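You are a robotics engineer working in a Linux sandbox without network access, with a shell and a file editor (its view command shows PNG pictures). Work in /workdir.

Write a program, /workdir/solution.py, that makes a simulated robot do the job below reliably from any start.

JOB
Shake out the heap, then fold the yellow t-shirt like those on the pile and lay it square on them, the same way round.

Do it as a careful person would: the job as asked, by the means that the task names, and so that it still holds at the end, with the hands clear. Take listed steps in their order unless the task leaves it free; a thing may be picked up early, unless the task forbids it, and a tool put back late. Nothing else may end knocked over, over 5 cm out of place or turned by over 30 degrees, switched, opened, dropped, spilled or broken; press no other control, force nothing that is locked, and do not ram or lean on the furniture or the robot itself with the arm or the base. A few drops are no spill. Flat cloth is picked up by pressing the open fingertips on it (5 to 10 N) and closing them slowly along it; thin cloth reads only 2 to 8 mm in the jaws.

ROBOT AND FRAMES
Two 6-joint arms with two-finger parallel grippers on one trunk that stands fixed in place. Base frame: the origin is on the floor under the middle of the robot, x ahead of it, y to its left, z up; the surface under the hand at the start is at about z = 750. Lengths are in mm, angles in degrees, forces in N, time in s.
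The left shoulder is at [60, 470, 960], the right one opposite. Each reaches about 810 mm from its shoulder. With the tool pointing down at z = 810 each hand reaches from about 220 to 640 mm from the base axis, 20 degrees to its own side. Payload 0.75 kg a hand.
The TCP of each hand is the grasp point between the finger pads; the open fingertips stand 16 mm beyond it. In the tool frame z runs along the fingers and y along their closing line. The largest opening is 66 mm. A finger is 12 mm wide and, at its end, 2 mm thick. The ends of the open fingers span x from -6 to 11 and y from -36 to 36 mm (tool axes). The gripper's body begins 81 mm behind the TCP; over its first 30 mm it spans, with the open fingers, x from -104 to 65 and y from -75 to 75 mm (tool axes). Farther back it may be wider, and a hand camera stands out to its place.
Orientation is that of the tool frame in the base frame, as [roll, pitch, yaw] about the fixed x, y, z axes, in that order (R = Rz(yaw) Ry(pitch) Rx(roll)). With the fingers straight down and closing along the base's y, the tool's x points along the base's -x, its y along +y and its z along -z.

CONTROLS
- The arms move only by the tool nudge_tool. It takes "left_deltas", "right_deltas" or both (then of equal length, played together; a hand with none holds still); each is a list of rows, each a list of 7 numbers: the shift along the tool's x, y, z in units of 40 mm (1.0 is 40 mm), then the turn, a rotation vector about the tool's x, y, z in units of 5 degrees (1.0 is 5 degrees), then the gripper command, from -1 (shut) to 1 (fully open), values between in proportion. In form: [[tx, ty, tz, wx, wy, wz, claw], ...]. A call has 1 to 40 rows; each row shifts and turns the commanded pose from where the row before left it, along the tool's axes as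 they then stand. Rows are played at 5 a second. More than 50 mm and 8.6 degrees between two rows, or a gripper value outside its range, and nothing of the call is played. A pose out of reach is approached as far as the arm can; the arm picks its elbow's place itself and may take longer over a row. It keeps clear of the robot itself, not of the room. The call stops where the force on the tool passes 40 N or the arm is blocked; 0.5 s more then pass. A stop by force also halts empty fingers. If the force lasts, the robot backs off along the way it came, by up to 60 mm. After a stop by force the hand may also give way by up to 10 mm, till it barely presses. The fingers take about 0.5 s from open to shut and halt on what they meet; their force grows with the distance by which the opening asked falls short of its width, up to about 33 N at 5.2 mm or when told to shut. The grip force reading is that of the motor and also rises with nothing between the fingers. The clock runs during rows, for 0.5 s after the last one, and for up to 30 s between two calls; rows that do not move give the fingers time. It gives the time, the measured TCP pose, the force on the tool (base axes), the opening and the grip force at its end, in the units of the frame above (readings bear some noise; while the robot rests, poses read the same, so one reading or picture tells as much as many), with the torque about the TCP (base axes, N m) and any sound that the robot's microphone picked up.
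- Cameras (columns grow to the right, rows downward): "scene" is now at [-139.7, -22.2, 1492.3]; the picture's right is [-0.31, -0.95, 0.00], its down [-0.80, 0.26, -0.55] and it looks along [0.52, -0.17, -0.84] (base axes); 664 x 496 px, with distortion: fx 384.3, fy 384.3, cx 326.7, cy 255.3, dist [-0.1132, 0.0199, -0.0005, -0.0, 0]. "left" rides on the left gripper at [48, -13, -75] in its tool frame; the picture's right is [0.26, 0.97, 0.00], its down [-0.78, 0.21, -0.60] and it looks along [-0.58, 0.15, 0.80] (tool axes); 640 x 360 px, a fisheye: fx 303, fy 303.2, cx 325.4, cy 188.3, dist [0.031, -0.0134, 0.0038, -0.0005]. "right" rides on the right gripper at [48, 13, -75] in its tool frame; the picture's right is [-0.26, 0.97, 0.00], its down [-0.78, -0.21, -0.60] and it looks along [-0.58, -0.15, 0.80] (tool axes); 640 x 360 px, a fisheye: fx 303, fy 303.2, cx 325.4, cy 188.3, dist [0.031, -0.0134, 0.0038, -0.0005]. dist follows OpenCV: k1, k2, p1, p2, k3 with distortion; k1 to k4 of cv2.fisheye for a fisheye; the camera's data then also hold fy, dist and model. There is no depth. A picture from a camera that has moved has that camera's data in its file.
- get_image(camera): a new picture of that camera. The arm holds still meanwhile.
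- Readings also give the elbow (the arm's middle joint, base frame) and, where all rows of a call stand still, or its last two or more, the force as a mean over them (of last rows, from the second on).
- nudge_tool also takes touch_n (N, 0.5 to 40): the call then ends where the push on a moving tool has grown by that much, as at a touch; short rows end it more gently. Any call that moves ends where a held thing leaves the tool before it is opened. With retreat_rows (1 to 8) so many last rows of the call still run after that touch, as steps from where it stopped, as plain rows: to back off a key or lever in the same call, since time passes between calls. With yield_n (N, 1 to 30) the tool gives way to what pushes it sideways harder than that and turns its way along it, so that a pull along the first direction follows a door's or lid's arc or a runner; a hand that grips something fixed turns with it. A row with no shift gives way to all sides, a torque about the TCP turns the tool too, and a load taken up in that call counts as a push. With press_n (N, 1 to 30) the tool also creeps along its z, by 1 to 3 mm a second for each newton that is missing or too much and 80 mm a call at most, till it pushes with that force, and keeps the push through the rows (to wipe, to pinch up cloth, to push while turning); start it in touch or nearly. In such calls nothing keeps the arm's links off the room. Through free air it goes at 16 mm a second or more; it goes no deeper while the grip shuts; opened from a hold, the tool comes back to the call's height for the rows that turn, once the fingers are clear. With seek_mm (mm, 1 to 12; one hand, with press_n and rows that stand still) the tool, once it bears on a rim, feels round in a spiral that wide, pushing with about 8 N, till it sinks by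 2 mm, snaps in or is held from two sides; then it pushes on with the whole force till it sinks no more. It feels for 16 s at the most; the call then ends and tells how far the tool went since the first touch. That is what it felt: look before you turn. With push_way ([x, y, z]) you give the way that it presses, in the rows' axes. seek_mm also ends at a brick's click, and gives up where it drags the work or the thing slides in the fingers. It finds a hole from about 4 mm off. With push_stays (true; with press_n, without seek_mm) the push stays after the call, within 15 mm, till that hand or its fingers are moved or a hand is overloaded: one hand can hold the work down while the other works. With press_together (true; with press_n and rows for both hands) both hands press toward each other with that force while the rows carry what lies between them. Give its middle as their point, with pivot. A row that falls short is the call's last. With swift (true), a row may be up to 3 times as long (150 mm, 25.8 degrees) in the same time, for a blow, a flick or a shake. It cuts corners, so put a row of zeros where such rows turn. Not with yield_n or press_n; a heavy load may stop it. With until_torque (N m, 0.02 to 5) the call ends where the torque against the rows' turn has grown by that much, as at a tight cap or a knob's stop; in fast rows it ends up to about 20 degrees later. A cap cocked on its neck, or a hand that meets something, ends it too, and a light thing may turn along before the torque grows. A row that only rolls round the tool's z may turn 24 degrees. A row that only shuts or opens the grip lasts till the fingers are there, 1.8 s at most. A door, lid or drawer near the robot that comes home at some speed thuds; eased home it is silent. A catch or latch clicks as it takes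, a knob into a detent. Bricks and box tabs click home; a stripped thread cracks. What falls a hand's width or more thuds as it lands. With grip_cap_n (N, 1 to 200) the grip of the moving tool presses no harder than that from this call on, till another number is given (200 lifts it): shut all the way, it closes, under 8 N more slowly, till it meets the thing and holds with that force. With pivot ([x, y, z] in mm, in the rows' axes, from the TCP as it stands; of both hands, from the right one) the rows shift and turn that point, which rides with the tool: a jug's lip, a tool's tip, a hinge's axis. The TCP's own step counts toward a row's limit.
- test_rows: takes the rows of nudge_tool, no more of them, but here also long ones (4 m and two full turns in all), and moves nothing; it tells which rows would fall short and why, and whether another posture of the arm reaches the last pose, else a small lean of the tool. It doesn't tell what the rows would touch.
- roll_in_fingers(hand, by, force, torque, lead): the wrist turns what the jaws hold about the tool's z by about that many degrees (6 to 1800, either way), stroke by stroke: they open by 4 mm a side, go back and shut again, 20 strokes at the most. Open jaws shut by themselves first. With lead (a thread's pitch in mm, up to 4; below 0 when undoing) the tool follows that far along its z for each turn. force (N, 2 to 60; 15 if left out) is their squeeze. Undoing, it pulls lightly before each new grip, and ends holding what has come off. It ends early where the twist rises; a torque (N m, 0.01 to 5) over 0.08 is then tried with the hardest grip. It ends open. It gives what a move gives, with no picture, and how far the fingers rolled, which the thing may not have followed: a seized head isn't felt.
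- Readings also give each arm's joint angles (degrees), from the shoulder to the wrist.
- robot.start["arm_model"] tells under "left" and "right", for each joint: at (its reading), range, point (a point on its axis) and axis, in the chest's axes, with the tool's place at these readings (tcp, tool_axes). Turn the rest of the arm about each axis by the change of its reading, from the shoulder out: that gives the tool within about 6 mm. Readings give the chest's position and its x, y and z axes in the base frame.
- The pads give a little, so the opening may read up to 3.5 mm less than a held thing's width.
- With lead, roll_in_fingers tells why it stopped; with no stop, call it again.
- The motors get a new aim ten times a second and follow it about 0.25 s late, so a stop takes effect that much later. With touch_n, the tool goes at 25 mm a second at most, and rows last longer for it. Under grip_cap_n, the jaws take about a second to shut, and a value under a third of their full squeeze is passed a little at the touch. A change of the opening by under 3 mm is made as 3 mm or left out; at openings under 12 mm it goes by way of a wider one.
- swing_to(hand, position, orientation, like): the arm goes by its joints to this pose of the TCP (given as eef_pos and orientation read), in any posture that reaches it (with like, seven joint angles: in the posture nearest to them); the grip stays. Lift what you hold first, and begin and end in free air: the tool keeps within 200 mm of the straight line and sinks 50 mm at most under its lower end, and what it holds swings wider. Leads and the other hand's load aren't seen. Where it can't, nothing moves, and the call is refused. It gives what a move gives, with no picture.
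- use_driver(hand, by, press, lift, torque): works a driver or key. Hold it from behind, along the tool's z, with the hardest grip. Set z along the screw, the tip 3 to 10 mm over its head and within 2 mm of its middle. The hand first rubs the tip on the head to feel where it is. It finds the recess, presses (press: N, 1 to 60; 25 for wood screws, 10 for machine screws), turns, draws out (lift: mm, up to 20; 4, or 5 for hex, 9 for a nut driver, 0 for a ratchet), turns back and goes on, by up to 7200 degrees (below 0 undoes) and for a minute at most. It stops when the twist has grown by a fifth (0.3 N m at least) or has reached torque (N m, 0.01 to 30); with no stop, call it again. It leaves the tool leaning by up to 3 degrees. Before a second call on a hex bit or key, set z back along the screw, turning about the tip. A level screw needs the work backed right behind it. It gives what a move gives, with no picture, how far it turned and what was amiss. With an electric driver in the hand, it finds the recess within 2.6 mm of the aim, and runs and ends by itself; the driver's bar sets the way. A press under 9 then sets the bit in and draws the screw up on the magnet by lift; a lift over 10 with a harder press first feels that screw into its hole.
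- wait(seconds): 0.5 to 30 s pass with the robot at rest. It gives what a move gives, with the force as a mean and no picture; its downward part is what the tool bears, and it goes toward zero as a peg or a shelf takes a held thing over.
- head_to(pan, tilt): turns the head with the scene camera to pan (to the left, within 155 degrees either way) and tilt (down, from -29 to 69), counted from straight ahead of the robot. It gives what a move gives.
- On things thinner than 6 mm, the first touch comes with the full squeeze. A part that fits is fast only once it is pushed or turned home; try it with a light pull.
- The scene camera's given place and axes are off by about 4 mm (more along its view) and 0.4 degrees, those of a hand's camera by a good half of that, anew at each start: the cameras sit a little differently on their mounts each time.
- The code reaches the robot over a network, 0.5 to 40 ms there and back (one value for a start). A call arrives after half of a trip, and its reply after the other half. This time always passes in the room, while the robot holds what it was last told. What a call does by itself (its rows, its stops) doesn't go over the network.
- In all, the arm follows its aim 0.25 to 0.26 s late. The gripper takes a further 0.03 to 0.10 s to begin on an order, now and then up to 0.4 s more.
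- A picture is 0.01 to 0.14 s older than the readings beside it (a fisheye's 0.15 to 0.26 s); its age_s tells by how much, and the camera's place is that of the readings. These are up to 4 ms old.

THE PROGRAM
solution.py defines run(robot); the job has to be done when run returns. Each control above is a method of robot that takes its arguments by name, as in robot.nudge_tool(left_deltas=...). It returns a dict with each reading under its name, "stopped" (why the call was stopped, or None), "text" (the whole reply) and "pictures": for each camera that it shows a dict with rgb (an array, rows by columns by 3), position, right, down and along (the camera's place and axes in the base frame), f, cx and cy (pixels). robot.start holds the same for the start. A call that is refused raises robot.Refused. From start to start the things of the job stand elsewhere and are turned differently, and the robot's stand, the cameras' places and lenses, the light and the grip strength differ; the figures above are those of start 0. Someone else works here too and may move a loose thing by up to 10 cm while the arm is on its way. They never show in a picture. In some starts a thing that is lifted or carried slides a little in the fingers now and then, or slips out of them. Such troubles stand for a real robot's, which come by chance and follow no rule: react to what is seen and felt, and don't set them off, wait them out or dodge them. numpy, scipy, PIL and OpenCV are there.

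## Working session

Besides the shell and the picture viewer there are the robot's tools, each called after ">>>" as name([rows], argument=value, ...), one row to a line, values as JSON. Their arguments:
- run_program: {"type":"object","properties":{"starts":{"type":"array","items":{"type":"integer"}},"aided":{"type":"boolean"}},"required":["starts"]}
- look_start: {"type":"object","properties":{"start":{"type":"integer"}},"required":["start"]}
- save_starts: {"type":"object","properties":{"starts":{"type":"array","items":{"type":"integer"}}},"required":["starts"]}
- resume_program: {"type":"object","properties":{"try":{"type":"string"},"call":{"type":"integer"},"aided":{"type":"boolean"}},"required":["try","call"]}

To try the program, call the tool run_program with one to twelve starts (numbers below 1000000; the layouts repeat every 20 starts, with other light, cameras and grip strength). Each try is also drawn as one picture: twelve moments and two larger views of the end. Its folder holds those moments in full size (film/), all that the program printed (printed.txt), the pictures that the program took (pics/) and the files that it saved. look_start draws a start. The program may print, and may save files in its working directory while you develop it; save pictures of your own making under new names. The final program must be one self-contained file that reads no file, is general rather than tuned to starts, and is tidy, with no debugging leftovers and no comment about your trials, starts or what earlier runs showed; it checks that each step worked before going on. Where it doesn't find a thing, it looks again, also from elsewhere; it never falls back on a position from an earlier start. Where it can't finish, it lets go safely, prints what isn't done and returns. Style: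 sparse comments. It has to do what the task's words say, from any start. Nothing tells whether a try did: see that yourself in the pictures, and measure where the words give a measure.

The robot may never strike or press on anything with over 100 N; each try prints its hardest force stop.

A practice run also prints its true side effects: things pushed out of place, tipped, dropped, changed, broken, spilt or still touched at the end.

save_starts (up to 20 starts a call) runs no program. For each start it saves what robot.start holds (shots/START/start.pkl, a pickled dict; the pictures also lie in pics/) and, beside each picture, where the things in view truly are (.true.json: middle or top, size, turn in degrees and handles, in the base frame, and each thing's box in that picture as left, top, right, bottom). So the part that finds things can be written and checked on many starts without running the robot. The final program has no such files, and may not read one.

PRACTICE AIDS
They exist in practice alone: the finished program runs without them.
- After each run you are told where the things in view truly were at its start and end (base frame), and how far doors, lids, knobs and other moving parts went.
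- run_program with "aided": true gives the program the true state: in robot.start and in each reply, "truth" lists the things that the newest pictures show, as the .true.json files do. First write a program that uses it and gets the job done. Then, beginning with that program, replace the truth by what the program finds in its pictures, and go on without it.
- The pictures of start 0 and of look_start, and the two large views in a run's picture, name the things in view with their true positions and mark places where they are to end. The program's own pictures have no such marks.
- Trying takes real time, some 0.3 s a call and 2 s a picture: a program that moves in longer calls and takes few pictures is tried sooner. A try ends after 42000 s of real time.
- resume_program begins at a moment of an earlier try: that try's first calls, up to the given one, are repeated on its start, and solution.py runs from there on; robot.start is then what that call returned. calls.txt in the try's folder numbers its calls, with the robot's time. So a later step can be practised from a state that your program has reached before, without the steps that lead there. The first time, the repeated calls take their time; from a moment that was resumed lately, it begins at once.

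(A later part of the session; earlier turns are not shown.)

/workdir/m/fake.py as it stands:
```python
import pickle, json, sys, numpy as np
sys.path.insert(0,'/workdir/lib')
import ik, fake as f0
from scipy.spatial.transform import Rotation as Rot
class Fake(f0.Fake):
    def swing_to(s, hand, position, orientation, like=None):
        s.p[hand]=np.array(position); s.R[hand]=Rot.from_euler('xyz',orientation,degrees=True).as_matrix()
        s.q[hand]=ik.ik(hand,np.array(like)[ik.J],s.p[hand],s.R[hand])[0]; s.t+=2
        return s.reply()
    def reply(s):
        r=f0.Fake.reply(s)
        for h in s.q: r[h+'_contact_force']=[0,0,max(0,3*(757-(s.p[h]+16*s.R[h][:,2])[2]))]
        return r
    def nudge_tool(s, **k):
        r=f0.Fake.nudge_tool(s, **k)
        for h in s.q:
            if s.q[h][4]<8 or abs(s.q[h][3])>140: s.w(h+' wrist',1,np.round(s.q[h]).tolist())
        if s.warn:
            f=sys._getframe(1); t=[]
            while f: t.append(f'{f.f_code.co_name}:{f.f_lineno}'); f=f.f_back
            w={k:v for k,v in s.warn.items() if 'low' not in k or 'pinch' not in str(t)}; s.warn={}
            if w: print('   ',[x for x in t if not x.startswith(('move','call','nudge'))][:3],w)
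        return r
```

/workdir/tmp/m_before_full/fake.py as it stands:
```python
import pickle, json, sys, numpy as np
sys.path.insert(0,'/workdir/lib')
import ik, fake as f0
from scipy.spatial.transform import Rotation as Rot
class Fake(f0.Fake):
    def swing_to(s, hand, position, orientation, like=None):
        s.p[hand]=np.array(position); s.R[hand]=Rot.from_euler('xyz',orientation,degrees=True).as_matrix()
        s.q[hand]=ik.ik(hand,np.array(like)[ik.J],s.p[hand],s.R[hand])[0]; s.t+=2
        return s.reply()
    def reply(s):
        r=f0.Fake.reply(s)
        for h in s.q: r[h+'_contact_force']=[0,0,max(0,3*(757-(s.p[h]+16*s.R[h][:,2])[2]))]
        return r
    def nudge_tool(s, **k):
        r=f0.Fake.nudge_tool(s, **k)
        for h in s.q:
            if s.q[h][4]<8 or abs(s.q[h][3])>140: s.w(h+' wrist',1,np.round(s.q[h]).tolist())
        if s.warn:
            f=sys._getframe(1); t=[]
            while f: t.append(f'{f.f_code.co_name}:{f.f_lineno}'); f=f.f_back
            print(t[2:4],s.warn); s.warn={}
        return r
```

```bash
cd /workdir; cat m/d_job.py
```

```text
# ---------------------------------------------------------------- the job

DRIFT = np.array([0, 4, 1.5])  # offsets the way the chest layer settles as it is drawn over the pile


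def pair(middle, half, z, pitch, a=0):
    return {h: outward(h, v3(middle + SIDE[h] * half * dirv(a + 90), z), pitch) for h in HANDS}


def other(h):
    return HANDS[h == 'left']


def within_reach(tips, shift=0):
    return all(distance(h, p + offset + shift) < 730 for h, (p, _, offset) in tips.items())


def lies_flat(C, origin, a, lenient):
    """Whether an outline is that of a spread shirt in its place."""
    (u, v), area = local(C, origin, a), cv2.contourArea(C.astype(np.float32))
    hem = half_width(u, v, -20) + half_width(u, -v, -20)
    print('flat', area / 1000, hem, u.min(), origin, a)  #D
    smooth = area > 131000 and hem > 288 or lenient and area > 124000
    return smooth and u.min() < -400 and abs(a) < 10 and np.linalg.norm(origin - HEM) < 40


class Job:
    def __init__(self, robot):
        self.robot, self.arms = robot, Arms(robot)
        self.board = self.slider = self.pic = self.mask = None
        self.thick, self.pushed, self.laid, self.doubted = 8, False, False, False

    def survey(self, thick=8):
        """Finds the board and the shirt with the hands out of the way, turning the head if one is missing."""
        for pan in (None, -20, 20, 0):
            if pan is not None:
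                self.robot.head_to(pan=pan, tilt=50)
            pic = self.arms.picture()
            board = find_board(pic, self.board)
            print('board', board, 'true', self.robot.true('shirt board'))  #D
            if board is None:
                continue
            self.board = board
            if not self.slider or not self.pushed and astray(board, self.slider.home) > .3:
                self.slider = Slider(table_mask(pic), board)
            if self.laid:
                self.pic, self.mask = pic, np.zeros(GRID.shape[:2], np.uint8)
                return None
            if shirt_mask(pic, board, TABLE).any():
                return self.look(thick, pic)
        raise Trouble('the shirt or the pile is not in sight')

    def look(self, thick, pic=None):
        self.pic, self.thick = pic or self.arms.picture(), thick
        self.mask = shirt_mask(self.pic, self.board, TABLE + thick / 2)
        if not self.mask.any():
            raise Trouble('the shirt is not in sight')
        return outline(self.mask)

    # -- the board

    def slide_board(self, goal):
        """Pushes the board stroke by stroke as long as that serves the slider's goal."""
        failed = []
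        self.survey(24)
        for _ in range(8):
            plans = (self.slider.plan(self.board, goal, clearance(ndi.minimum_filter(self.mask, size)), failed)
                     for size in (1, 19))
            K = next((K for K in plans if K is not None), None)
            if K is None:
                return
            print('goal', goal.__name__, self.slider.home, 'plan', K[0].round(), K[-1].round(), 'off', off_radial(K[0]))  #D
            before, self.pushed = self.board, True
            stroke(self.arms, K)
            self.survey(24)
            failed = failed + [K[0]] if astray(self.board, before) < .15 else []

    def bring_near(self):
        self.slide_board(Slider.near)
        if stretch_of_left(self.board) > 815:
            raise Trouble('the pile could not be brought within reach of both hands')

    def push_back(self):
        if self.pushed:
            self.slide_board(Slider.back)
            if astray(self.board, self.slider.home) > .9:
                raise Trouble('the pile is not back in its place')

    def to_board(self, p):
        return (abs(np.array(local(p, self.board[:2], self.board[2]))) - BOARD).max()

    # -- gripping

    def hover(self, targets, opening, gap):
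        self.arms.move(*[{h: fit(h, v3(p, z) - gap * R[:, 2], R, opening) for h, (p, R) in targets.items()}
                         for z in (855, TABLE + 20 + gap / 3)])

    def line_up(self, targets, opening, aside=0):
        """Hovers over the targets (hand: place, orientation) and corrects them by the hands' cameras."""
        self.hover({h: (p + aside, R) for h, (p, R) in targets.items()}, opening, 60)
        fixed = {}
        for h, (p, R) in targets.items():
            pic = self.arms.picture(h)
            edge = edge_points(self.pic, self.mask, self.thick, pic['position'])
            off = hand_offset(pic, self.arms.pose(h)[0], *edge)
            print('   align', h, off)  #D
            if off is None:
                if not self.doubted:
                    self.doubted = True
                    raise Trouble('the shirt is not where it was seen')
                off = np.zeros(6)
            fixed[h] = p - off[:2], rot(off[3:] * [1, 1, 0], -1) @ R
        return fixed

    def pinch(self, targets, opening, level):
        """Presses the open fingertips on the cloth and closes them along it."""
        arms, down, slope = self.arms, {}, {}
        for h, (p, R) in targets.items():
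            R = fit(h, v3(p, 742), R)[1]
            slope[h] = abs(R[2, 1]) / 2 + .02
            down[h] = v3(p, level + slope[h] * opening), R, opening
        arms.move({h: (p + [0, 0, 28], R, w) for h, (p, R, w) in down.items()}, dict(down, step=20), touching=True)
        for before, after in ((opening, 16), (16, 0)):
            arms.press(targets)
            closing = {h: by((0, 0, -2 - slope[h] * (before - after)), after) for h in targets}
            arms.move(dict(closing, rows=1 + (before - after) // 16), touching=True)
        arms.move(each(by((0, 0, 2), 0), targets))

    def take(self, targets, inward, opening, level=750, dip=2, shift=8, least=.6):
        """Pinches edges with both hands; one that caught too little tries again. Returns where they took hold."""
        targets, empty = {h: (p, dipped(R, inward[h], dip)) for h, (p, R) in targets.items()}, list(targets)
        for tilt in (4, 4, -10, 0):
            self.pinch({h: targets[h] for h in empty}, opening, level)
            empty = [h for h in empty if self.arms.width(h) <= least]
            if not empty:
                return {h: p for h, (p, _) in targets.items()}
            print('   RETRY', empty)  #D
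            self.arms.move(each(by((0, 0, 14), 20), empty), each(by((0, 0, 30), opening), empty))
            for h in empty:
                targets[h] = targets[h][0] + shift * inward[h], dipped(targets[h][1], inward[h], tilt)
        raise Trouble('the fingers caught no cloth')

    def take_tips(self, tips, opening, z, pitch=15):
        """tips gives each hand a point of the outline, the way it points and the grip's offset from it."""
        targets = {h: (p + offset, outward(h, v3(p + offset, 742), pitch)[1]) for h, (p, _, offset) in tips.items()}
        inward = {h: offset / np.linalg.norm(offset) for h, (_, _, offset) in tips.items()}
        self.hover(targets, 50, 24)
        for h, (p, way, offset) in tips.items():
            tip = find_tip(self.arms.picture(h), p, way, z)
            print('   tip', h, p, tip)  #D
            if tip is None:
                raise Trouble('the shirt is not where it was seen')
            targets[h] = tip + offset + np.clip(36 - self.to_board(p + offset), 0, 24) * inward[h], targets[h][1]
        self.take(targets, inward, opening, dip=3)
        self.arms.move(each(by((0, 0, 90)), tips))
        self.still_held(tips)

    def still_held(self, hands=HANDS):
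        if not all(self.arms.holds(h) for h in hands):
            raise Trouble('the cloth slipped from a hand')

    def stretch(self, middle, z, pitch, slack, span):
        """Lifts the cloth and moves the hands apart, more slowly near the expected span, till it holds them back."""
        arms = self.arms
        half = min(np.linalg.norm(arms.aim['left'][0] - arms.aim['right'][0]) / 2 + slack, span / 2 - 10)
        arms.move(pair(middle, half, z, pitch))
        while half < 290:
            half += np.clip(span / 2 - half, 11, 30)
            arms.move(pair(middle, half, z, pitch))
            self.still_held()
            pull = (arms.lag('right') - arms.lag('left'))[1]
            if pull > 15:
                return half - (pull - 8) / 2
        return half

    def set_down(self):
        """Lays down whatever the hands hold, drawn out on the middle of the table, and clears them."""
        arms = self.arms
        holding = [h for h in HANDS if arms.holds(h)]
        lifted = any(arms.aim[h][0][2] > 870 for h in holding)
        if lifted and len(holding) == 1:
            h = holding[0]
            arms.withdraw([other(h)])
            arms.move({h: outward(h, (480 - SIDE[h] * 50, -100, 1230), 55)}, {}, {},
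                      {h: outward(h, (360 + SIDE[h] * 60, 260 + SIDE[h] * 55, 800), 10)})
        elif lifted:
            half = np.linalg.norm(arms.aim['left'][0] - arms.aim['right'][0]) / 2
            arms.move(pair((540, 40), half, 1130, 50), pair((300, 40), half, 800, 35))
        arms.withdraw()

    def twice(self, step, *args):
        try:
            return step(*args)
        except Trouble as trouble:
            print('Trying again:', trouble)
            print(traceback.format_exc())  #D
            self.set_down()
        return step(*args)

    # -- spreading

    def draw_in(self, tips):
        """Picks the cloth up with the nearer hand alone and draws it out across the middle of the table."""
        h = min(HANDS, key=lambda h: distance(h, tips[h][0]))
        p, way, offset = tips[h]
        self.take_tips({h: (p, way, 2 * offset)}, 40, TABLE + 8)
        self.arms.move({h: by((0, 0, 60))})
        self.set_down()

    def tug(self, tips, shift):
        """Drags the cloth along the table by one end."""
        self.take_tips(tips, 36, TABLE + 8)
        self.arms.move(each(by(v3(shift, 15)), tips), each(by(v3(-shift)), tips), each(by((0, 0, -50)), tips))
        self.arms.withdraw()

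    def hang(self, tips, slack=20, span=440):
        """Stretches the cloth between two points and lays it down with the lower edge away from the robot."""
        arms, y = self.arms, HEM[1] + 65
        self.take_tips(tips, 36, TABLE + 8)
        half = self.stretch((480, y), 1200, 55, slack, span)
        arms.move(pair((620, y), half, 1100, 55), pair((290, y), half, 790, 0))
        self.still_held()
        arms.move(each(by(opening=40)), each(by((0, 0, 25), back=50)), each(by((0, 0, 45))))
        arms.park()

    def shake_by_hem(self, tips):
        """Shakes the shirt by the corners of its hem and draws it out flat, hem away from the robot."""
        arms = self.arms
        self.take_tips(tips, 38, TABLE + 3)
        half = self.stretch(HEM - [270, 0], 1230, 45, -10, 284) - 4

        def at(u, z, pitch=30):
            return pair(HEM + [u, 0], half, z, pitch)
        arms.move(*[leg for z in (1300, 1190, 1300, 1190) for leg in (at(-270, z, 45), {})], at(-270, 1240, 45), swift=True)
        arms.move(at(-420, 1200), {}, at(-380, 1120), at(-60, 830), at(0, 768))
        self.still_held()
        arms.move(each(by(opening=24)), each(by((22, 0, 8))), each(by((0, 0, 60), back=20)))
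        arms.park()

    def ways_to_hem(self, C, origin, a, face_up):
        """The steps that lead to shaking the shirt by the hem that is in sight."""
        shares = hem_corners(C, a, face_up)
        if not shares:
            return {'side': (self.hang, side_points(C, origin, a), -10, 230)}
        end = opposite_end(C, shares[0])
        (_, way, _), = end.values()
        for pull in range(0, 200, 10):
            for corners in shares:
                if within_reach(corners, pull * way):
                    return {'tug': (self.tug, end, (pull + 15) * way)} if pull else {'hem': (self.shake_by_hem, corners)}
        return {}

    def spread(self):
        """Works on the shirt till it lies flat on its front, hem away from the robot, and returns its frame."""
        done, failed = [None], 0
        for _ in range(30):
            self.slide_board(Slider.aside)
            C, area, last = outline(self.mask), self.mask.sum() * RES ** 2, done[-1]
            score, a = find_hem(C)
            print('hem', score * 100, a, 'area', area / 1000)  #D
            options = {'ends': (self.hang, far_ends(C)), 'alone': (self.draw_in, far_ends(C))}
            if score > (.4 if last == 'hem' and abs(a) < 15 else .6 if last == 'tug' else .8) and area > 72000:
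                C = self.look(8, self.pic)
                origin, a = strip_frame(C, a, (30, 180))
                face_up = last == 'side' or len(motif(self.pic, TABLE + 4, origin - 270 * dirv(a), 90)) > 400
                if not face_up and lies_flat(C, origin, a, done.count('sleeves') > 1):
                    return origin, a
                options = {**self.ways_to_hem(C, origin, a, face_up), **options}
                if last == 'hem' and not face_up and local(C, origin, a)[0].min() < -380 and abs(a) < 25:
                    options = {'sleeves': (self.hang, sleeve_tips(C, origin, a)), **options}
            elif last == 'ends':
                options = {'third': (self.hang, third_corner(C)), **options}
            names = [name for name, (_, tips, *_) in options.items()
                     if name == 'alone' or within_reach(tips) and done[-3:] != [name] * 3]
            name = names[failed // 2 % len(names)]
            print('choice', name, names)  #D
            try:
                options[name][0](*options[name][1:])
                done, failed = done + [name], 0
            except Trouble as trouble:
                print('Trying again:', trouble)
                print(traceback.format_exc())  #D
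                failed += 1
                self.set_down()
        raise Trouble('the shirt would not lie flat')

    # -- folding

    def edge(self, h, origin, a):
        """The shirt's heading and its outline along that heading and out toward the hand's side."""
        C = self.look(8)
        a = heading(origin - collar(C, origin, a))
        u, v = local(C, origin, a)
        print('measure', a, [round(half_width(u, s * v, t)) for t in (-35, -120, -215, -290, -330, -385) for s in (1, -1)])  #D
        if abs(np.percentile(u, 92)) > 30 or u.min() > -385:
            raise Trouble('the shirt no longer lies straight')
        return a, u, SIDE[h] * v

    def turn_in(self, side, a, grips):
        """Turns in the edge on one side; grips gives hands a place on it, the way to go and how high to lift."""
        arms, n = self.arms, SIDE[side] * dirv(a + 90)
        pitches, targets = np.array([tool(a, t) for t in range(41)]), {}
        for h, (p, way, _) in grips.items():
            upright = pitches[reachable(h, v3(p + way, 770), pitches).argmax()]
            targets[h] = p, upright if h == side else outward(h, v3(p, 742))[1]
        targets = self.line_up(targets, 32)
        G = self.take(targets, each(-n), 32)

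        def at(h, f, rise, z):
            p = v3(G[h] + f * grips[h][1], z + rise * grips[h][2])
            return fit(h, p, targets[h][1]) if h == side else outward(h, p, 22)
        arms.move(*[dict({h: at(h, *point) for h in grips}, step=30)
                    for point in ((.12, .6, 752), (.4, 1, 755), (.7, .95, 755), (1, 0, 768))])
        across = [h for h in grips if h != side]
        arms.move(each(by(opening=22), grips), each(by(v3(-15 * n, 12)), across), each(by(v3(-25 * n, 35)), across),
                  {h: by(v3(-28 * n, 5 if h == side else 30)) for h in grips}, {side: by((0, 0, 80))})
        arms.park()

    def fold_side(self, side, origin, a):
        """Folds one side in: the hand of that side takes the hem's corner, the other one the sleeve."""
        a, u, v = self.edge(side, origin, a)
        e, n, near = dirv(a), SIDE[side] * dirv(a + 90), other(side)
        hem, sleeve = half_width(u, v, -35) - 4, min(half_width(u, v, -330) - 12, 218)
        if min(hem, sleeve) > 125:
            p = origin - 330 * e + sleeve * n
            while sleeve > 150 and (distance(near, p) > 728 or self.to_board(p) < 14):
                sleeve, p = sleeve - 2, p - 2 * n
            width = hem + 4 + half_width(u, -v, -35)
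            way = 121 if width > 275 else np.clip(2 * (width - 176), 112, 135)
            print('fold', side, hem, sleeve, width, way)  #D
            self.turn_in(side, a, {side: (origin - 30 * e + hem * n, 8 * e - way * n, .48 * way),
                                   near: (p, (201 - 1.72 * sleeve) * n, .65 * (sleeve - 84))})

    def tuck_in(self, side, origin, a):
        """Turns in what still stands out on one side, and returns the shirt's heading."""
        for _ in range(3):
            a, u, v = self.edge(side, origin, a)
            width, at = max((half_width(u, v, at), at) for at in (-30, *range(-350, -269, 10)))
            if width < 106:
                break
            n = SIDE[side] * dirv(a + 90)
            print('tuck', side, width, at)  #D
            self.turn_in(side, a, {side: (origin + at * dirv(a) + (width - 6) * n, -max(2 * width - 190, 42 if at == -30 else width - 44) * n,
                                          max(.8 * (width - 100), 24))})
        return a

    def fold_half(self, a, want=225, opening=44):
        """Carries the hem up to the shoulders, turning the hands over with it."""
        arms = self.arms
        C = self.look(14)
        origin, a = strip_frame(C, a)
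        (e, n), (u, v) = axes(a), local(C, origin, a)
        print('strip', origin, a, [round(half_width(u, s * v, t)) for t in (-28, -120, -215, -310, -385) for s in (1, -1)])  #D
        if u.min() > -380 or abs(v).max() > 140:
            raise Trouble('the shirt does not lie in a strip')
        targets = {h: (origin - 28 * e + SIDE[h] * (half_width(u, SIDE[h] * v, -28) + 7 - opening / 2) * n, sideways(h, a, 18, 180))
                   for h in HANDS}
        G = self.take(self.line_up(targets, opening, -25 * e), {h: -SIDE[h] * n for h in HANDS}, opening, 758, dip=0, shift=4)

        def at(u, z, tilt, roll):
            # The hem goes a little to the right, as it drifts to the left once the packet hangs.
            return dict({h: fit(h, v3(G[h] + (u + 28) * dirv(a + 2), z), sideways(h, a, tilt, roll)) for h in HANDS}, step=36)
        arms.move(at(-28, 810, 25, 170), at(-28, 925, 45, 120))
        self.still_held()
        u, v = local(self.look(14), origin, a)
        top = u[abs(v) < 62].min()
        hem = top + 54
        arms.move(at(hem * .4, 905, 50, 90), at(hem * .78, 860, 45, 55), at(hem * .96, 815, 40, 40), at(hem, 783, 36, 36))
        for _ in range(2):
            self.still_held()
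            u, v = local(self.look(30), origin, a)
            length = np.median(u[(abs(v) < 55) & (u > top + 150)]) - top
            print('top', top, 'length', length)  #D
            if abs(length - want) < 5:
                break
            hem += 1.5 * np.clip(want - length, -15, 15)
            arms.move(at(hem, 788, 36, 36), at(hem, 783, 36, 36))
        arms.move(each(by((0, 0, 5), 22), rows=2), dict({h: by(v3(SIDE[h] * 42 * n, 4)) for h in HANDS}, step=16),
                  each(by((0, 0, 60), back=30)))
        arms.park()
        return a

    def packet_is_neat(self, a):
        C = self.look(24)
        u, v = local(C, *packet_frame(C, a))
        widths = np.array([[half_width(u, s * v, at) for at in range(50, 200, 15)] for s in (1, -1)])
        print('neat', u.max() + 8, widths.round().astype(int).tolist())  #D
        return 195 < u.max() + 8 < 262 and 60 < widths.min() and widths.max() < 125

    def turn_onto_pile(self, a, opening=64):
        """Lifts the packet by its fold, lowers it behind the pile and draws it over the pile, chest up."""
        arms, C = self.arms, self.look(24)
        neck, a = packet_frame(C, a)
        (e, n), (u, v) = axes(a), local(C, neck, a)
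        if not 180 < u.max() < 270:
            raise Trouble('the shirt no longer lies folded')

        def hand(h, a, side=0):
            return tool(a - SIDE[h] * 90, 35 + 7 * SIDE[h], SIDE[h] * side)
        seen = {}
        for h in HANDS:
            grip = np.median(u[(u > u.max() - 45) & (abs(SIDE[h] * v - 40) < 22)]) + 6 - opening / 2
            seen[h] = neck + grip * e + SIDE[h] * (half_width(u, SIDE[h] * v, grip - 11) - 24) * n
        targets = self.line_up({h: (seen[h], hand(h, a)) for h in HANDS}, opening)
        self.take(targets, each(-e), opening, 759, dip=4, shift=-5, least=4.8)
        error = {h: targets[h][0] - seen[h] for h in HANDS}
        held = {h: local(arms.pose(h)[0][:2] - error[h], neck - 8 * e, a) for h in HANDS}
        print('packet', neck, a, 'held', np.array([held[h] for h in HANDS]).ravel(), 'error', np.ravel(list(error.values())))  #D
        trim = each(np.zeros(3))

        def at(frame, u, back, z, rise, side=0, opening=0):
            """back and rise count in lengths of the packet from the collar to each hand."""
            leg = {'step': 36}
            for h, (length, across) in held.items():
                p = placed(frame, np.array([[u - back * length, across + 7 * SIDE[h]]]))[0] + error[h]
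                p, R, _ = fit(h, v3(p, z + rise * length) + trim[h], hand(h, frame[2], side))
                leg[h] = p + [0, 0, abs(R[2, 1]) * opening / 2], R, opening
            return leg

        def make_up():
            self.still_held()
            n = v3(dirv(self.board[2] + 90))
            squeeze = (arms.lag('left') - arms.lag('right')) @ n / 2
            trim.update({h: SIDE[h] * squeeze * n - arms.lag(h) for h in HANDS})

        def drawn(f):
            return at(pile, 134 + 11 * f, f, 740 + 84 * f, 1 - f, 18 - 12 * f)
        table, pile = np.r_[neck - 8 * e, a], compose(self.board, DRIFT)
        arms.move(*[at(table, 0, f - 1, z, rise) for f, z, rise in ((.02, 800, 0), (.25, 765, .65), (.6, 775, 1), (.6, 830, 1))])
        self.still_held()
        arms.move(at(pile + [0, 50, 0], 126, 0, 838, 1, 18), dict(at(pile, 126, 0, 825, 1, 18), step=12))
        moved = find_board(arms.picture(), self.board)
        print('at hang', moved, self.board)  #D
        if moved is not None and astray(moved, self.board) > .5:
            self.board, pile = moved, compose(moved, DRIFT)
            arms.move(at(pile, 126, 0, 825, 1, 18))
        arms.move(dict(at(pile, 134, 0, 770, 1, 18), step=20))
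        arms.picture()  #D
        for way in ((0, .25), (.5, .75), (1,)):
            make_up()
            arms.move(*[dict(drawn(f), step=24) for f in way])
            arms.picture()  #D
        make_up()
        self.laid = True
        arms.move(dict(at(pile, 117, 1, 824, 0, 0, opening), rows=4))
        arms.picture()  #D
        arms.move(at(pile, 115, 1, 840, 0, 0, opening), dict(at(pile, 76, 1, 836, 0, 0, opening), step=16))
        arms.move(each(by((0, 0, 90))))
        arms.park()

    def pile_flaws(self):
        self.survey()
        R = tool(self.board[2] - 90, -16, 8)
        eye = v3(self.board[:2] + 50 * dirv(self.board[2] + 90), 1250)
        self.arms.move({'right': fit('right', eye - R @ [48, 13, -91], R, 66)}, {}, swift=True)
        pic = self.arms.picture('right')
        self.arms.park()
        return ', '.join(flaws(pic, self.board))

    def take_off_pile(self, h='right'):
        """Pinches the shirt by a shoulder and draws it out on the table again."""
        self.slide_board(Slider.aside)
        p = placed(self.board, np.array([[80., -40]]))[0]
        above = outward(h, v3(p, 900), 10, 46)
        self.arms.move({h: above})
        self.take({h: (p, above[1])}, {h: -dirv(self.board[2])}, 46, 816, dip=0, shift=30)
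        self.arms.move({h: outward(h, v3(p, 1180), 45)})
        self.laid = False
        self.set_down()

    def check_pile(self):
        found = self.pile_flaws() if self.laid else 'it is not on the pile'
        if found:
            raise Trouble('the shirt does not lie as it should: ' + found)

    def fold_and_lay(self):
        self.robot.head_to(pan=0, tilt=50)
        self.arms.park()
        for last in (False, False, False, True):
            origin, a = self.spread()
            try:
                for step in (self.fold_side, self.tuck_in):
                    for side in ('right', 'left'):
                        a = self.twice(step, side, origin, a) or a
                a = self.twice(self.fold_half, a)
                if self.packet_is_neat(a) or last:
                    self.bring_near()
                    self.twice(self.turn_onto_pile, a)
                else:
                    print('Trying again: the fold is not neat')
                    self.twice(lambda: self.draw_in(end_corners(self.look(8), a + 180, 20)))
            except Trouble as trouble:
                if last:
                    raise
                print('Trying again:', trouble)
                print(traceback.format_exc())  #D
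                self.set_down()
                self.laid = self.laid or not shirt_mask(self.arms.picture(), self.board, TABLE).any()
            if self.laid:
                found = not last and self.pile_flaws()
                found = V.pop('redo', None) and 'forced' or found  #D
                if not found:
                    return
                print('Trying again:', found)
                self.twice(self.take_off_pile)


def run(robot):
    robot = Spy(robot)  #D
    job = Job(robot)
    for step in (job.fold_and_lay, job.push_back, job.check_pile):
        try:
            step()
        except (Trouble, robot.Refused) as trouble:
            print('Not done:', trouble)
            print(traceback.format_exc())  #D
            try:
                job.set_down()
            except (Trouble, robot.Refused):
                job.arms.withdraw()
    inspect(job)  #D
```

```bash
cd /workdir; cat m/a_base.py; diff m/d_job_043.bak m/d_job.py | grep -nE "DRIFT|dirv\(a \+ 2\)|dirv\(a\)|pile|across|\+ 28" 
```

```text
"""Shakes out a heaped t-shirt, folds it and lays it on the pile."""
import re

import cv2
import numpy as np
from scipy import ndimage as ndi
from scipy.optimize import least_squares
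from scipy.spatial.transform import Rotation as Rot

TABLE, PILE_TOP = 750, 804
HANDS = ('left', 'right')
SIDE = {'left': 1, 'right': -1}
SHOULDER = {h: np.array([60., 470 * SIDE[h], 960]) for h in HANDS}
TIP, WRIST = 16, 216
HAND_BODY = np.array([[x, s * y, -97] for x, y in ((-104, 25), (-30, 75), (30, 75), (65, 25)) for s in (-1, 1)])


class Trouble(Exception):
    pass


# ---------------------------------------------------------------- geometry

def dirv(a):
    return np.array([np.cos(np.radians(a)), np.sin(np.radians(a))])


def axes(a):
    return dirv(a), dirv(a + 90)


def heading(v):
    return np.degrees(np.arctan2(v[1], v[0]))


def wrap(a, period=360):
    return (a + period / 2) % period - period / 2


def turned(v, a):
    c, s = np.cos(np.radians(a)), np.sin(np.radians(a))
    return np.stack([c * v[..., 0] - s * v[..., 1], s * v[..., 0] + c * v[..., 1]], -1)


def v3(xy, z=0):
    return np.array([xy[0], xy[1], z], float)


def rot(axis, deg):
    return Rot.from_rotvec(np.asarray(axis, float) * np.radians(deg)).as_matrix()


def blend(R0, R1, f):
    return Rot.from_rotvec(Rot.from_matrix(R1 @ R0.T).as_rotvec() * f).as_matrix() @ R0


def tool(a, pitch, side=0):
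    """Fingers leaning toward heading a and closing across it, then tipped sideways."""
    return rot(v3(dirv(a)), side) @ rot([0, 0, 1], a) @ rot([0, -1, 0], pitch) @ np.diag([-1., 1, -1])


def sideways(h, a, tilt, roll):
    """Fingers leaning in from the hand's own side of an axis a; they close across that axis at roll 0 and 180."""
    return tool(a - SIDE[h] * 90, tilt) @ rot([0, 0, 1], SIDE[h] * (90 - roll))


def dipped(R, inward, deg):
    """R tipped so that its outer fingertip sinks and the inner one rises."""
    axis = np.cross(R[:, 1] * np.sign(R[:2, 1] @ inward), [0, 0, 1])
    return rot(axis / np.linalg.norm(axis), deg) @ R


def radial(h, p):
    return heading(np.asarray(p)[:2] - SHOULDER[h][:2])


def reachable(h, p, R):
    """Whether fingertip poses are clear of the joints' limits, the straight wrist and the robot's platform."""
    z = R[..., 2]
    w = p - WRIST * z - SHOULDER[h]
    d = np.linalg.norm(w, axis=-1)
    turn, rise = np.arctan2(w[..., 1], w[..., 0]), np.arcsin(w[..., 2] / d)
    bend = np.arccos(np.minimum(d / 606, 1))
    fore = np.stack([np.cos(rise - bend) * np.cos(turn), np.cos(rise - bend) * np.sin(turn), np.sin(rise - bend)], -1)
    across = np.stack([-np.sin(turn), np.cos(turn), 0 * turn], -1)
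    hinge = np.cross(fore, z)
    pitch = np.degrees(np.arccos((fore * z).sum(-1).clip(-1, 1)))
    twist = np.degrees(np.arctan2((z * across).sum(-1), (hinge * across).sum(-1)))
    roll = np.degrees(np.arctan2((hinge * R[..., 0]).sum(-1), (hinge * R[..., 1]).sum(-1)))
    body = np.asarray(p)[..., None, :] + HAND_BODY @ np.swapaxes(R, -1, -2)
    clear = ((body[..., 0] > 188) | (body[..., 2] > 860)).all(-1) & ((w[..., 0] > 160) | (w[..., 2] > -70))
    return ((d < 596) & (d > 170) & (np.degrees(rise + bend) > 11) & (pitch > 12) & (pitch < 120)
            & (abs(twist) < np.minimum(3.2 * pitch, 130)) & (abs(roll) < 168) & clear)


LEANS = np.array([np.eye(3)] + [rot(v3(dirv(a)), t) for t in range(2, 72, 2) for a in range(0, 360, 10)])


def fit(h, p, R, opening=None):
    """The reachable pose at p, or just short of it, whose orientation is nearest to R."""
    for short in range(0, 31, 3):
        q = np.array(p, float) - v3(short * dirv(radial(h, p)))
        ok = reachable(h, q, LEANS @ R)
        if ok.any():
            if short: print('SHORT', h, short, np.array(p, float))  #D
            return q, LEANS[ok.argmax()] @ R, opening
    raise Trouble('a place is out of reach')


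def distance(h, p):
    return np.linalg.norm(np.asarray(p)[..., :2] - SHOULDER[h][:2], axis=-1)


def outward(h, p, pitch=0, opening=None):
    """A pose at p that leans away from the shoulder, by pitch if the arm can."""
    options = np.array([tool(radial(h, p), t) for t in sorted(range(75), key=lambda t: abs(t - pitch))])
    return fit(h, p, options[reachable(h, np.array(p, float), options).argmax()], opening)


# ---------------------------------------------------------------- arms

class Arms:
    """Moves the fingertips through poses (place, orientation, opening) in the base frame."""

    def __init__(self, robot):
        self.robot, self.state = robot, robot.start
        self.aim = {h: self.pose(h) for h in HANDS}
        self.opening = {h: self.width(h) for h in HANDS}
        self.adrift = set()

    def pose(self, h):
        R = Rot.from_euler('xyz', self.state[h + '_orientation'], degrees=True).as_matrix()
        return self.state[h + '_eef_pos'] + TIP * R[:, 2], R

    def lag(self, h):
        return self.pose(h)[0] - self.aim[h][0]

    def width(self, h):
        return self.state[h + '_gripper_width']

    def picture(self, camera='scene'):
        return self.robot.get_image(camera=camera)['pictures'][camera]

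    def steps(self, h, goal, count):
        (p0, R0), (p1, R1, opening) = self.aim[h], goal
        w0, w1 = self.opening[h], self.opening[h] if opening is None else opening
        for k in np.arange(1, count + 1) / count:
            (p, R), after = self.aim[h], (p0 + k * (p1 - p0), blend(R0, R1, k))
            self.aim[h], self.opening[h] = after, w0 + k * (w1 - w0)
            shift = R.T @ (after[0] - p - TIP * (after[1][:, 2] - R[:, 2]))
            turn = np.degrees(Rot.from_matrix(R.T @ after[1]).as_rotvec())
            row = [*(shift / 40).tolist(), *(turn / 5).tolist(), float(np.clip(self.opening[h] / 33 - 1, -1, 1))]
            yield row, (*after, self.opening[h])

    def move(self, *legs, swift=False, touching=False, **feel):
        """A leg gives each hand a pose or a function for one, and may give its least 'rows' or its longest 'step'."""
        used = [h for h in HANDS if any(h in leg for leg in legs)]
        plan, scale = {h: [] for h in used}, 3 if swift else 1
        for leg in legs:
            goals = {h: leg.get(h, (*self.aim[h], None)) for h in used}
            goals = {h: g(self, h) if callable(g) else g for h, g in goals.items()}
            count = leg.get('rows', 1)
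            for h, (p, R, _) in goals.items():
                p0, R0 = self.aim[h]
                way = np.linalg.norm(p - p0 - TIP * (R[:, 2] - R0[:, 2]))
                turn = np.degrees(Rot.from_matrix(R0.T @ R).magnitude())
                count = max(count, way / leg.get('step', 46 * scale), turn / (8.3 * scale))
            for h in used:
                plan[h] += self.steps(h, goals[h], int(np.ceil(count - 1e-6)))
        for i in range(0, len(plan[used[0]]), 40):
            rows = {h + '_deltas': [row for row, _ in plan[h][i:i + 40]] for h in used}
            self.state = self.robot.nudge_tool(swift=swift, **rows, **feel)
            stop = self.state['stopped'] or ''
            short = re.search(r'out of reach.*?row (\d+).*?short by ([\d.]+)', self.state['text'])
            if not stop and not short:
                continue
            done = i + int((re.findall(r'in row (\d+)', stop) or [short[1] if short else 1])[0]) - 1
            for h in used:
                self.aim[h], self.opening[h] = self.pose(h), plan[h][done][1][2]
            self.adrift.update(used)
            if touching and stop:
                return
            if stop and 'left the tool' not in stop or short and float(short[2]) > 45:
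                raise Trouble(stop or 'a move fell short')
            rest = [{h: plan[h][k][1] for h in used} for k in range(done + bool(short), len(plan[used[0]]))]
            return rest and self.move(*rest, swift=swift, touching=touching, **feel)

    def holds(self, h):
        return self.opening[h] == 0 and self.width(h) > 0.6

    def softness(self, h):
        """Millimetres the hand yields upward per newton."""
        return 0.35 + 1.0 * (max(0, distance(h, self.aim[h][0]) - 400) / 300) ** 2

    def press(self, hands, force=10):
        for _ in range(10):
            missing = {h: force - max(self.state[h + '_contact_force'][2], 2) for h in hands}
            down = {h: v3(-0.25 * dirv(radial(h, self.aim[h][0])), -1) for h in hands}
            leg = {h: by(down[h] * (f + 1) * self.softness(h)) for h, f in missing.items() if f > 2}
            if not leg:
                return
            self.move(leg, touching=True)
        raise Trouble('the fingers found nothing to press on')

    def park(self, hands=HANDS):
        rest = {h: (np.array([290., SIDE[h] * 500, 1030]), tool(-SIDE[h] * 10, 0), 46) for h in hands}
        for h in sorted(self.adrift & set(hands)):
            p, R, _ = rest[h]
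            self.state = self.robot.swing_to(
                hand=h, position=(p - TIP * R[:, 2]).tolist(), like=[0, 0, 0, 95, 0, 85, 0],
                orientation=Rot.from_matrix(R).as_euler('xyz', degrees=True).tolist())
            self.aim[h] = p, R
            self.adrift.remove(h)
        self.move(rest, swift=True)

    def withdraw(self, hands=HANDS):
        """Lets go and parks; a hand that is held up tries again after the other one."""
        self.move(each(by((0, 0, 4), 32), hands, rows=2), touching=True)
        for h in [*hands, *hands]:
            if self.aim[h][0][2] < 870:
                self.move({h: by(v3(-20 * dirv(radial(h, self.aim[h][0])), 90), back=40)}, touching=True)
        self.park(hands)


def by(shift=(0, 0, 0), opening=None, back=0):
    def goal(arms, h):
        p, R = arms.aim[h]
        return fit(h, p + shift - back * R[:, 2], R, opening)
    return goal


def each(goal, hands=HANDS, **options):
    return dict({h: goal for h in hands}, **options)

2:> DRIFT = np.array([0, 4, 1.5])  # offsets the way the chest layer settles as it is drawn over the pile
112:<             return dict({h: fit(h, v3(G[h] + (u + 28) * e, z), sideways(h, a, tilt, roll)) for h in HANDS}, step=36)
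115:>             return dict({h: fit(h, v3(G[h] + (u + 28) * dirv(a + 2), z), sideways(h, a, tilt, roll)) for h in HANDS}, step=36)
117:<                 p = placed(frame, np.array([[u - back * length, across + 7 * SIDE[h] - 2]]))[0] + error[h]
119:>                 p = placed(frame, np.array([[u - back * length, across + 7 * SIDE[h]]]))[0] + error[h]
124:>             return at(pile, 134 + 11 * f, f, 740 + 84 * f, 1 - f, 18 - 12 * f)
125:>         table, pile = np.r_[neck - 8 * e, a], compose(self.board, DRIFT)
129:>         arms.move(at(pile + [0, 50, 0], 126, 0, 838, 1, 18), dict(at(pile, 126, 0, 825, 1, 18), step=12))
135:>             self.board, pile = moved, compose(moved, DRIFT)
136:>             arms.move(at(pile, 126, 0, 825, 1, 18))
137:>         arms.move(dict(at(pile, 134, 0, 770, 1, 18), step=20))
141:>         arms.move(dict(at(pile, 117, 1, 824, 0, 0, opening), rows=4))
145:>         arms.move(at(pile, 115, 1, 840, 0, 0, opening), dict(at(pile, 76, 1, 836, 0, 0, opening), step=16))
```

```bash
cd /workdir; cat m/c_push.py; cat m/dry.py; grep -E "^(Not done|Trying|choice|goal|board)" runs/039_start210/log.txt | head -30; grep -E "^#" runs/039_start210/log.txt | sed -n '1p;$p'; grep -E "^(Not done|Trying|choice|goal|board|DRAG)" runs/044_start410/log.txt | head; grep -rIl "08:40" --include=*.txt --include=*.md . 2>/dev/null | grep -v log.txt | head
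```

```text
# ---------------------------------------------------------------- sliding the board

RIM = np.array([(x, y) for x in (-1, -.5, 0, .5, 1) for y in (-1, -.5, 0, .5, 1) if max(abs(x), abs(y)) == 1]) * BOARD
FINGERS = np.array([(-24., -36), (-24, 0), (-24, 36)])
FIRST, SPACING = np.array([300., -555, -52.5]), np.array([15, 15, 7.5])
POSES = FIRST + SPACING * np.moveaxis(np.indices((19, 29, 15)), 0, -1)
HOPELESS = 30.
HEM = np.array([632., 5])
FLAT_SHIRT = np.array([(10, 165), (-270, 165), (-290, 205), (-430, 205),
                       (-430, -205), (-290, -205), (-270, -165), (10, -165)])
PACKET = np.array([(-110, 95), (-370, 95), (-370, -95), (-110, -95)])


def compose(p, d):
    return np.concatenate([placed(p, d[..., None, :2])[..., 0, :], p[..., 2:] + d[..., 2:]], -1)


def stroke_table():
    """Contact points with their edge's normal, and the board's motion every 10 mm, in the board's frame."""
    contacts, motions = [], []
    for edge in range(4):
        e, n = axes(90 * edge)
        for along in np.linspace(-80, 80, 9):
            a = np.degrees(-along / 20000) * 10 * np.arange(28)
            contacts.append([*(along * n - BOARD[edge % 2] * e), 90 * edge])
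            motions.append(np.column_stack([np.cumsum([[0, 0], *turned(10 * e, (a[1:] + a[:-1]) / 2)], 0), a]))
    return np.array(contacts)[:, None], np.array(motions)


CONTACTS, MOTIONS = stroke_table()


def clearance(mask):
    d = ndi.distance_transform_edt(mask == 0) * RES if mask.any() else np.full(mask.shape, 999.)

    def at(xy):
        c = np.round(to_px(xy)).astype(int)
        return d[c[..., 1].clip(0, d.shape[0] - 1), c[..., 0].clip(0, d.shape[1] - 1)]
    return at


def clearance_of(polygon):
    return clearance(cv2.fillPoly(np.zeros(GRID.shape[:2], np.uint8), [to_px(polygon).astype(np.int32)], 1))


def can_push(K, pitch):
    w = K[..., :2] - turned(np.array([WRIST * np.sin(np.radians(pitch)), 0]), K[..., 2]) - SHOULDER['right'][:2]
    z = TABLE + WRIST * np.cos(np.radians(pitch)) - SHOULDER['right'][2]
    d, ahead = np.sqrt((w ** 2).sum(-1) + z * z), np.cos(np.radians(K[..., 2]))
    return (d > 208) & (d < 574) & (K[..., 0] - (24 + 2.6 * pitch) * ahead > 256 - 20 * abs(ahead))


def off_radial(K):
    return abs(wrap(K[..., 2] - heading(np.moveaxis(K[..., :2] - SHOULDER['right'][:2], -1, 0))))


def read(values, Q):
    index = ((Q - FIRST) / SPACING).reshape(-1, 3).T
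    return ndi.map_coordinates(values, index, order=1, cval=HOPELESS).reshape(Q.shape[:-1])


def stretch_of_left(Q):
    """How far the left hand has to reach to lay the shirt on a board."""
    return distance('left', placed(Q, np.array([[140., 70], [-20, 70]]))).max(-1)


def astray(Q, home):
    """1 where a board would no longer count as in its place."""
    return np.maximum(np.linalg.norm(Q[..., :2] - home[:2], axis=-1) / 50, abs(Q[..., 2] - home[2]) / 30)


class Slider:
    """Plans the right hand's strokes that take the board aside, then within reach of both hands, then back home."""

    def __init__(self, table, home):
        self.home, self.on_table = home, clearance(1 - table)
        self.off_flat, self.off_packet = clearance_of(HEM + FLAT_SHIRT), clearance_of(HEM + PACKET)
        rim = placed(POSES, RIM)
        self.margin = np.minimum(15 + self.on_table(rim) - clearance(table)(rim), rim[..., 0] - 200).min(-1)
        Q, _, cost = self.strokes(POSES.reshape(-1, 3), 2)
        possible = np.nonzero(cost < np.inf)
        start, end, cost = possible[0], Q[possible], cost[possible]
        self.values = {}
        for goal in (Slider.back, Slider.near, Slider.aside):
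            best = self.values[goal] = np.minimum(goal(self, POSES), HOPELESS)
            for _ in range(4):
                np.minimum.at(best.reshape(-1), start, cost + read(ndi.gaussian_filter(best, .4), end))

    def back(self, Q):
        return (astray(Q, self.home) / .62) ** 4

    def near(self, Q):
        on_packet = np.maximum(12 - self.off_packet(placed(Q, RIM)).min(-1), 0)
        return read(self.values[Slider.back], Q) + (np.maximum(stretch_of_left(Q) - 765, 0) / 22) ** 2 + on_packet

    def aside(self, Q):
        return read(self.values[Slider.near], Q) + np.maximum(5 - self.off_flat(placed(Q, RIM)), 0).sum(-1)

    def strokes(self, poses, every):
        """The board's and the hand's poses along every stroke, and what it costs to go that far."""
        Q = compose(poses[..., None, None, :], MOTIONS[:, ::every])
        K = compose(Q, CONTACTS)
        margin = read(self.margin, Q)
        ok = (margin >= np.minimum(margin[..., :1], 0)) & (self.on_table(placed(K[..., :1, :], FINGERS)).min(-1) > 4)
        leaning, upright = (np.logical_and.accumulate(ok & can_push(K, pitch), -1) for pitch in (14, 0))
        # Pushed straight away from the shoulder, the fingertips dive and jam on the table.
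        off = np.minimum.accumulate(off_radial(K) + np.minimum(np.arange(K.shape[-2]) * every, 8), -1)
        cost = np.where(leaning, 1, 1.5) + np.maximum(80 - off, 0) / 5
        return Q, K, np.where((leaning | upright) & (off > 73), cost, np.inf)

    def plan(self, pose, goal, off_cloth, failed):
        """The hand's poses along the best stroke that begins unlike the failed ones, or None if staying is as good."""
        Q, K, cost = self.strokes(pose, 1)
        room = off_cloth(placed(Q, RIM)).min(-1)
        free = (room >= min(room[0, 0], 10)) & (off_cloth(placed(K[:, :1], FINGERS)).min(-1) > 14)
        for k in failed:
            free &= np.linalg.norm(K[:, :1, :2] - k[:2], axis=-1) > 30
        cost += read(ndi.gaussian_filter(self.values[goal], .4), Q)
        cost = np.where(np.logical_and.accumulate(free, 1), cost, np.inf)[:, 2:]
        i, j = np.unravel_index(cost.argmin(), cost.shape)
        return K[i, :j + 3] if cost[i, j] < min(goal(self, pose), HOPELESS) else None


def stroke(arms, K, h='right'):
    """Pushes the board's edge with both fingertips along the poses K."""
    pitch = 14 if can_push(K, 14).all() else 0
    flip, way = rot([0, 0, 1], 180 * (off_radial(K[0]) > 95)), dirv(K[-1, 2])

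    def at(k, back, z):
        pose = v3(k[:2] - back * dirv(k[2]), z), tool(k[2], pitch) @ flip, 66
        return {h: fit(h, *pose)} if z > 850 else {h: pose, 'step': 46 if z > 770 else 25}
    arms.move(at(K[0], 24, 900), at(K[0], 24, 790), {}, at(K[0], 24, 753), touching=True)
    if arms.pose(h)[0][2] < 761:
        z = 753 + np.clip(.4 * (arms.state[h + '_contact_force'][2] - 4), 0, 4) * (off_radial(K[0]) < 85)
        back = 3 + np.clip((off_radial(K[-1]) - 110) / 5, 0, 8)
        arms.move(at(K[0], 24, z), *[at(k, back, z) for k in [*K[:-1:2], K[-1]]], {}, touching=True)
        behind = np.clip(-arms.lag(h)[:2] @ way, 0, 20)
        if behind > 4:
            arms.move(at(K[-1], back - behind, z), touching=True)
    arms.move({h: by(v3(-22 * way, 8))}, {h: by(v3(-10 * way, 170))})
    arms.park()
import sys,os,importlib.util; sys.path[:0]=['/workdir','/workdir/m']
os.chdir('/workdir/tmp')
sp=importlib.util.spec_from_file_location('fk','/workdir/m/fake.py'); fk=importlib.util.module_from_spec(sp); sp.loader.exec_module(fk)
import solution as so, numpy as np, cv2, time
def place(q,o,a): return np.array(o)+q[:,:1]*so.dirv(a)+q[:,1:]*so.dirv(a+90)
def sym(L): return np.array(L+[(u,-v) for u,v in L[::-1]],float)
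AFTER_A=sym([(0,157),(-170,157),(-190,230),(-270,230)])
FLAT=sym([(0,157),(-260,157),(-300,230),(-370,210),(-432,50)])
STRIP=sym([(0,69),(-412,92),(-428,50),(-415,1)])
PACK=sym([(-152,95),(-352,88),(-371,50),(-358,1)])
real=so.shirt_mask
for s in map(int,sys.argv[1:]):
    f=fk.Fake(s); st={'k':0}; rng=np.random.default_rng(s); A=rng.uniform(-4,4); O=so.HEM+rng.uniform(-10,10,2)+[6,0]
    def sm(pic,pile,z):
        if st['k']==0: return real(pic,st['b0'],z)
        q={1:place(AFTER_A,(520,80),rng.uniform(-1,1)-15),2:place(FLAT,O,A),3:place(STRIP,O,A),4:place(PACK,O,A)}[st['k']]
        m=np.zeros((len(so.XS),len(so.YS)),np.uint8); cv2.fillPoly(m,[so.to_px(q).astype(np.int32)],1); return m
    so.shirt_mask=sm; so.flaws=lambda p,b:[]; so.V['redo']=1; so.hand_offset=lambda *a:np.zeros(6); so.find_tip=lambda pic,g,w,z:g
    def board(pic=None,last=None):
        t=[t for t in f.truth if t['name']=='shirt board'][0]; return np.array([*t['centre'][:2],so.wrap(t['yaw']+90)])
    so.find_board=board; st['b0']=board()
    def stroke(arms,K,o=so.__dict__.setdefault('o_stroke',so.stroke)):
        o(arms,K); b=board(); d=K[-1,2]-K[0,2]; c=K[-1,:2]+so.turned(b[:2]-K[0,:2],d)+rng.normal(0,7,2); d+=rng.normal(0,3)
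        print('   stroke',st['k'],np.round(b),'->',np.round(c),round(b[2]+d),'left',round(so.stretch_of_left(np.r_[c,b[2]+d])))
        for t in f.truth[1:]: t['centre'][:2]=c; t['yaw']=b[2]+d-90
    so.stroke=stroke
    def stage(name,k):
        o=so.__dict__.setdefault('o_'+name,getattr(so.Job,name))
        def g(self,*a,**kw):
            if name=='fold_half': st['k']=3
            r=o(self,*a,**kw); st['k']=k; return r
        setattr(so.Job,name,g)
    for name,k in (("hang",1),("shake_by_hem",2),("fold_half",4),("take_off_pile",0)): stage(name,k)
    so.Job.stretch=lambda self,m,z,p,slack,span:(self.arms.move(so.pair(m,230 if span>300 else 152,z,p)),230 if span>300 else 152)[1]; so.table_mask=lambda p:((so.GRID[...,1]>-620)&(so.GRID[...,0]<900)).astype(np.uint8); so.Arms.width=lambda s,h:max(s.state[h+'_gripper_width'],7)
    t0=time.time(); so.run(f); print(s,'time',round(f.t),'cpu',round(time.time()-t0),[l.strip().split(', in ')[-1] for l in open('log.txt') if 'SHORT' in l or 'Not done' in l or 'again' in l or 'File' in l]); os.system('cp log.txt last.txt'); so.LOG.truncate(0); so.LOG.seek(0)
board [633. -91.  78.] true None
choice alone ['alone']
board [633. -91.  78.] true None
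choice ends ['ends', 'alone']
board [632.  -91.   78.5] true None
choice third ['third', 'ends', 'alone']
board [632.  -90.   78.5] true None
choice ends ['ends', 'alone']
board [632.  -90.   78.5] true None
choice third ['third', 'ends', 'alone']
Trying again: the fingers found nothing to press on
board [632.  -90.   78.5] true None
choice alone ['ends', 'alone']
board [633. -91.  78.] true None
choice ends ['ends', 'alone']
board [632.  -90.   78.5] true None
choice third ['third', 'ends', 'alone']
board [633. -91.  78.] true None
choice ends ['ends', 'alone']
Trying again: the fingers found nothing to press on
board [633. -91.  78.] true None
choice alone ['ends', 'alone']
Trying again: the fingers found nothing to press on
board [634. -91.  78.] true None
choice ends ['ends', 'alone']
Trying again: the fingers found nothing to press on
board [633. -91.  78.] true None
choice alone ['ends', 'alone']
Trying again: the fingers found nothing to press on
board [633. -91.  78.] true None
#1 head_to fold_and_lay dt 2 03:03 clock 1.2 stop None
#254 get_image inspect.s dt 1 04:06 clock None stop None
board [631.  -88.   78.5] true None
DRAG 0.3 [ 622.8 -134.2   80.2] [ 623. -124.   75.]
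DRAG 0.7 [ 614.2 -181.8   81.8] [ 619. -171.   75.]
DRAG 1 [ 606.  -228.    83.5] [ 618. -201.   74.]
board [ 625. -194.   74.] true None
DRAG 0.3 [ 626.6 -213.8   74. ] [ 618. -201.   74.]
DRAG 0.7 [ 628.4 -234.2   74. ] [ 618. -201.   74.]
DRAG 1 [ 630. -254.   74.] [ 618. -201.   74.]
board [ 625. -194.   74.] true None
DRAG 0.3 [ 601.9 -184.1   69. ] [ 618. -201.   74.]
```

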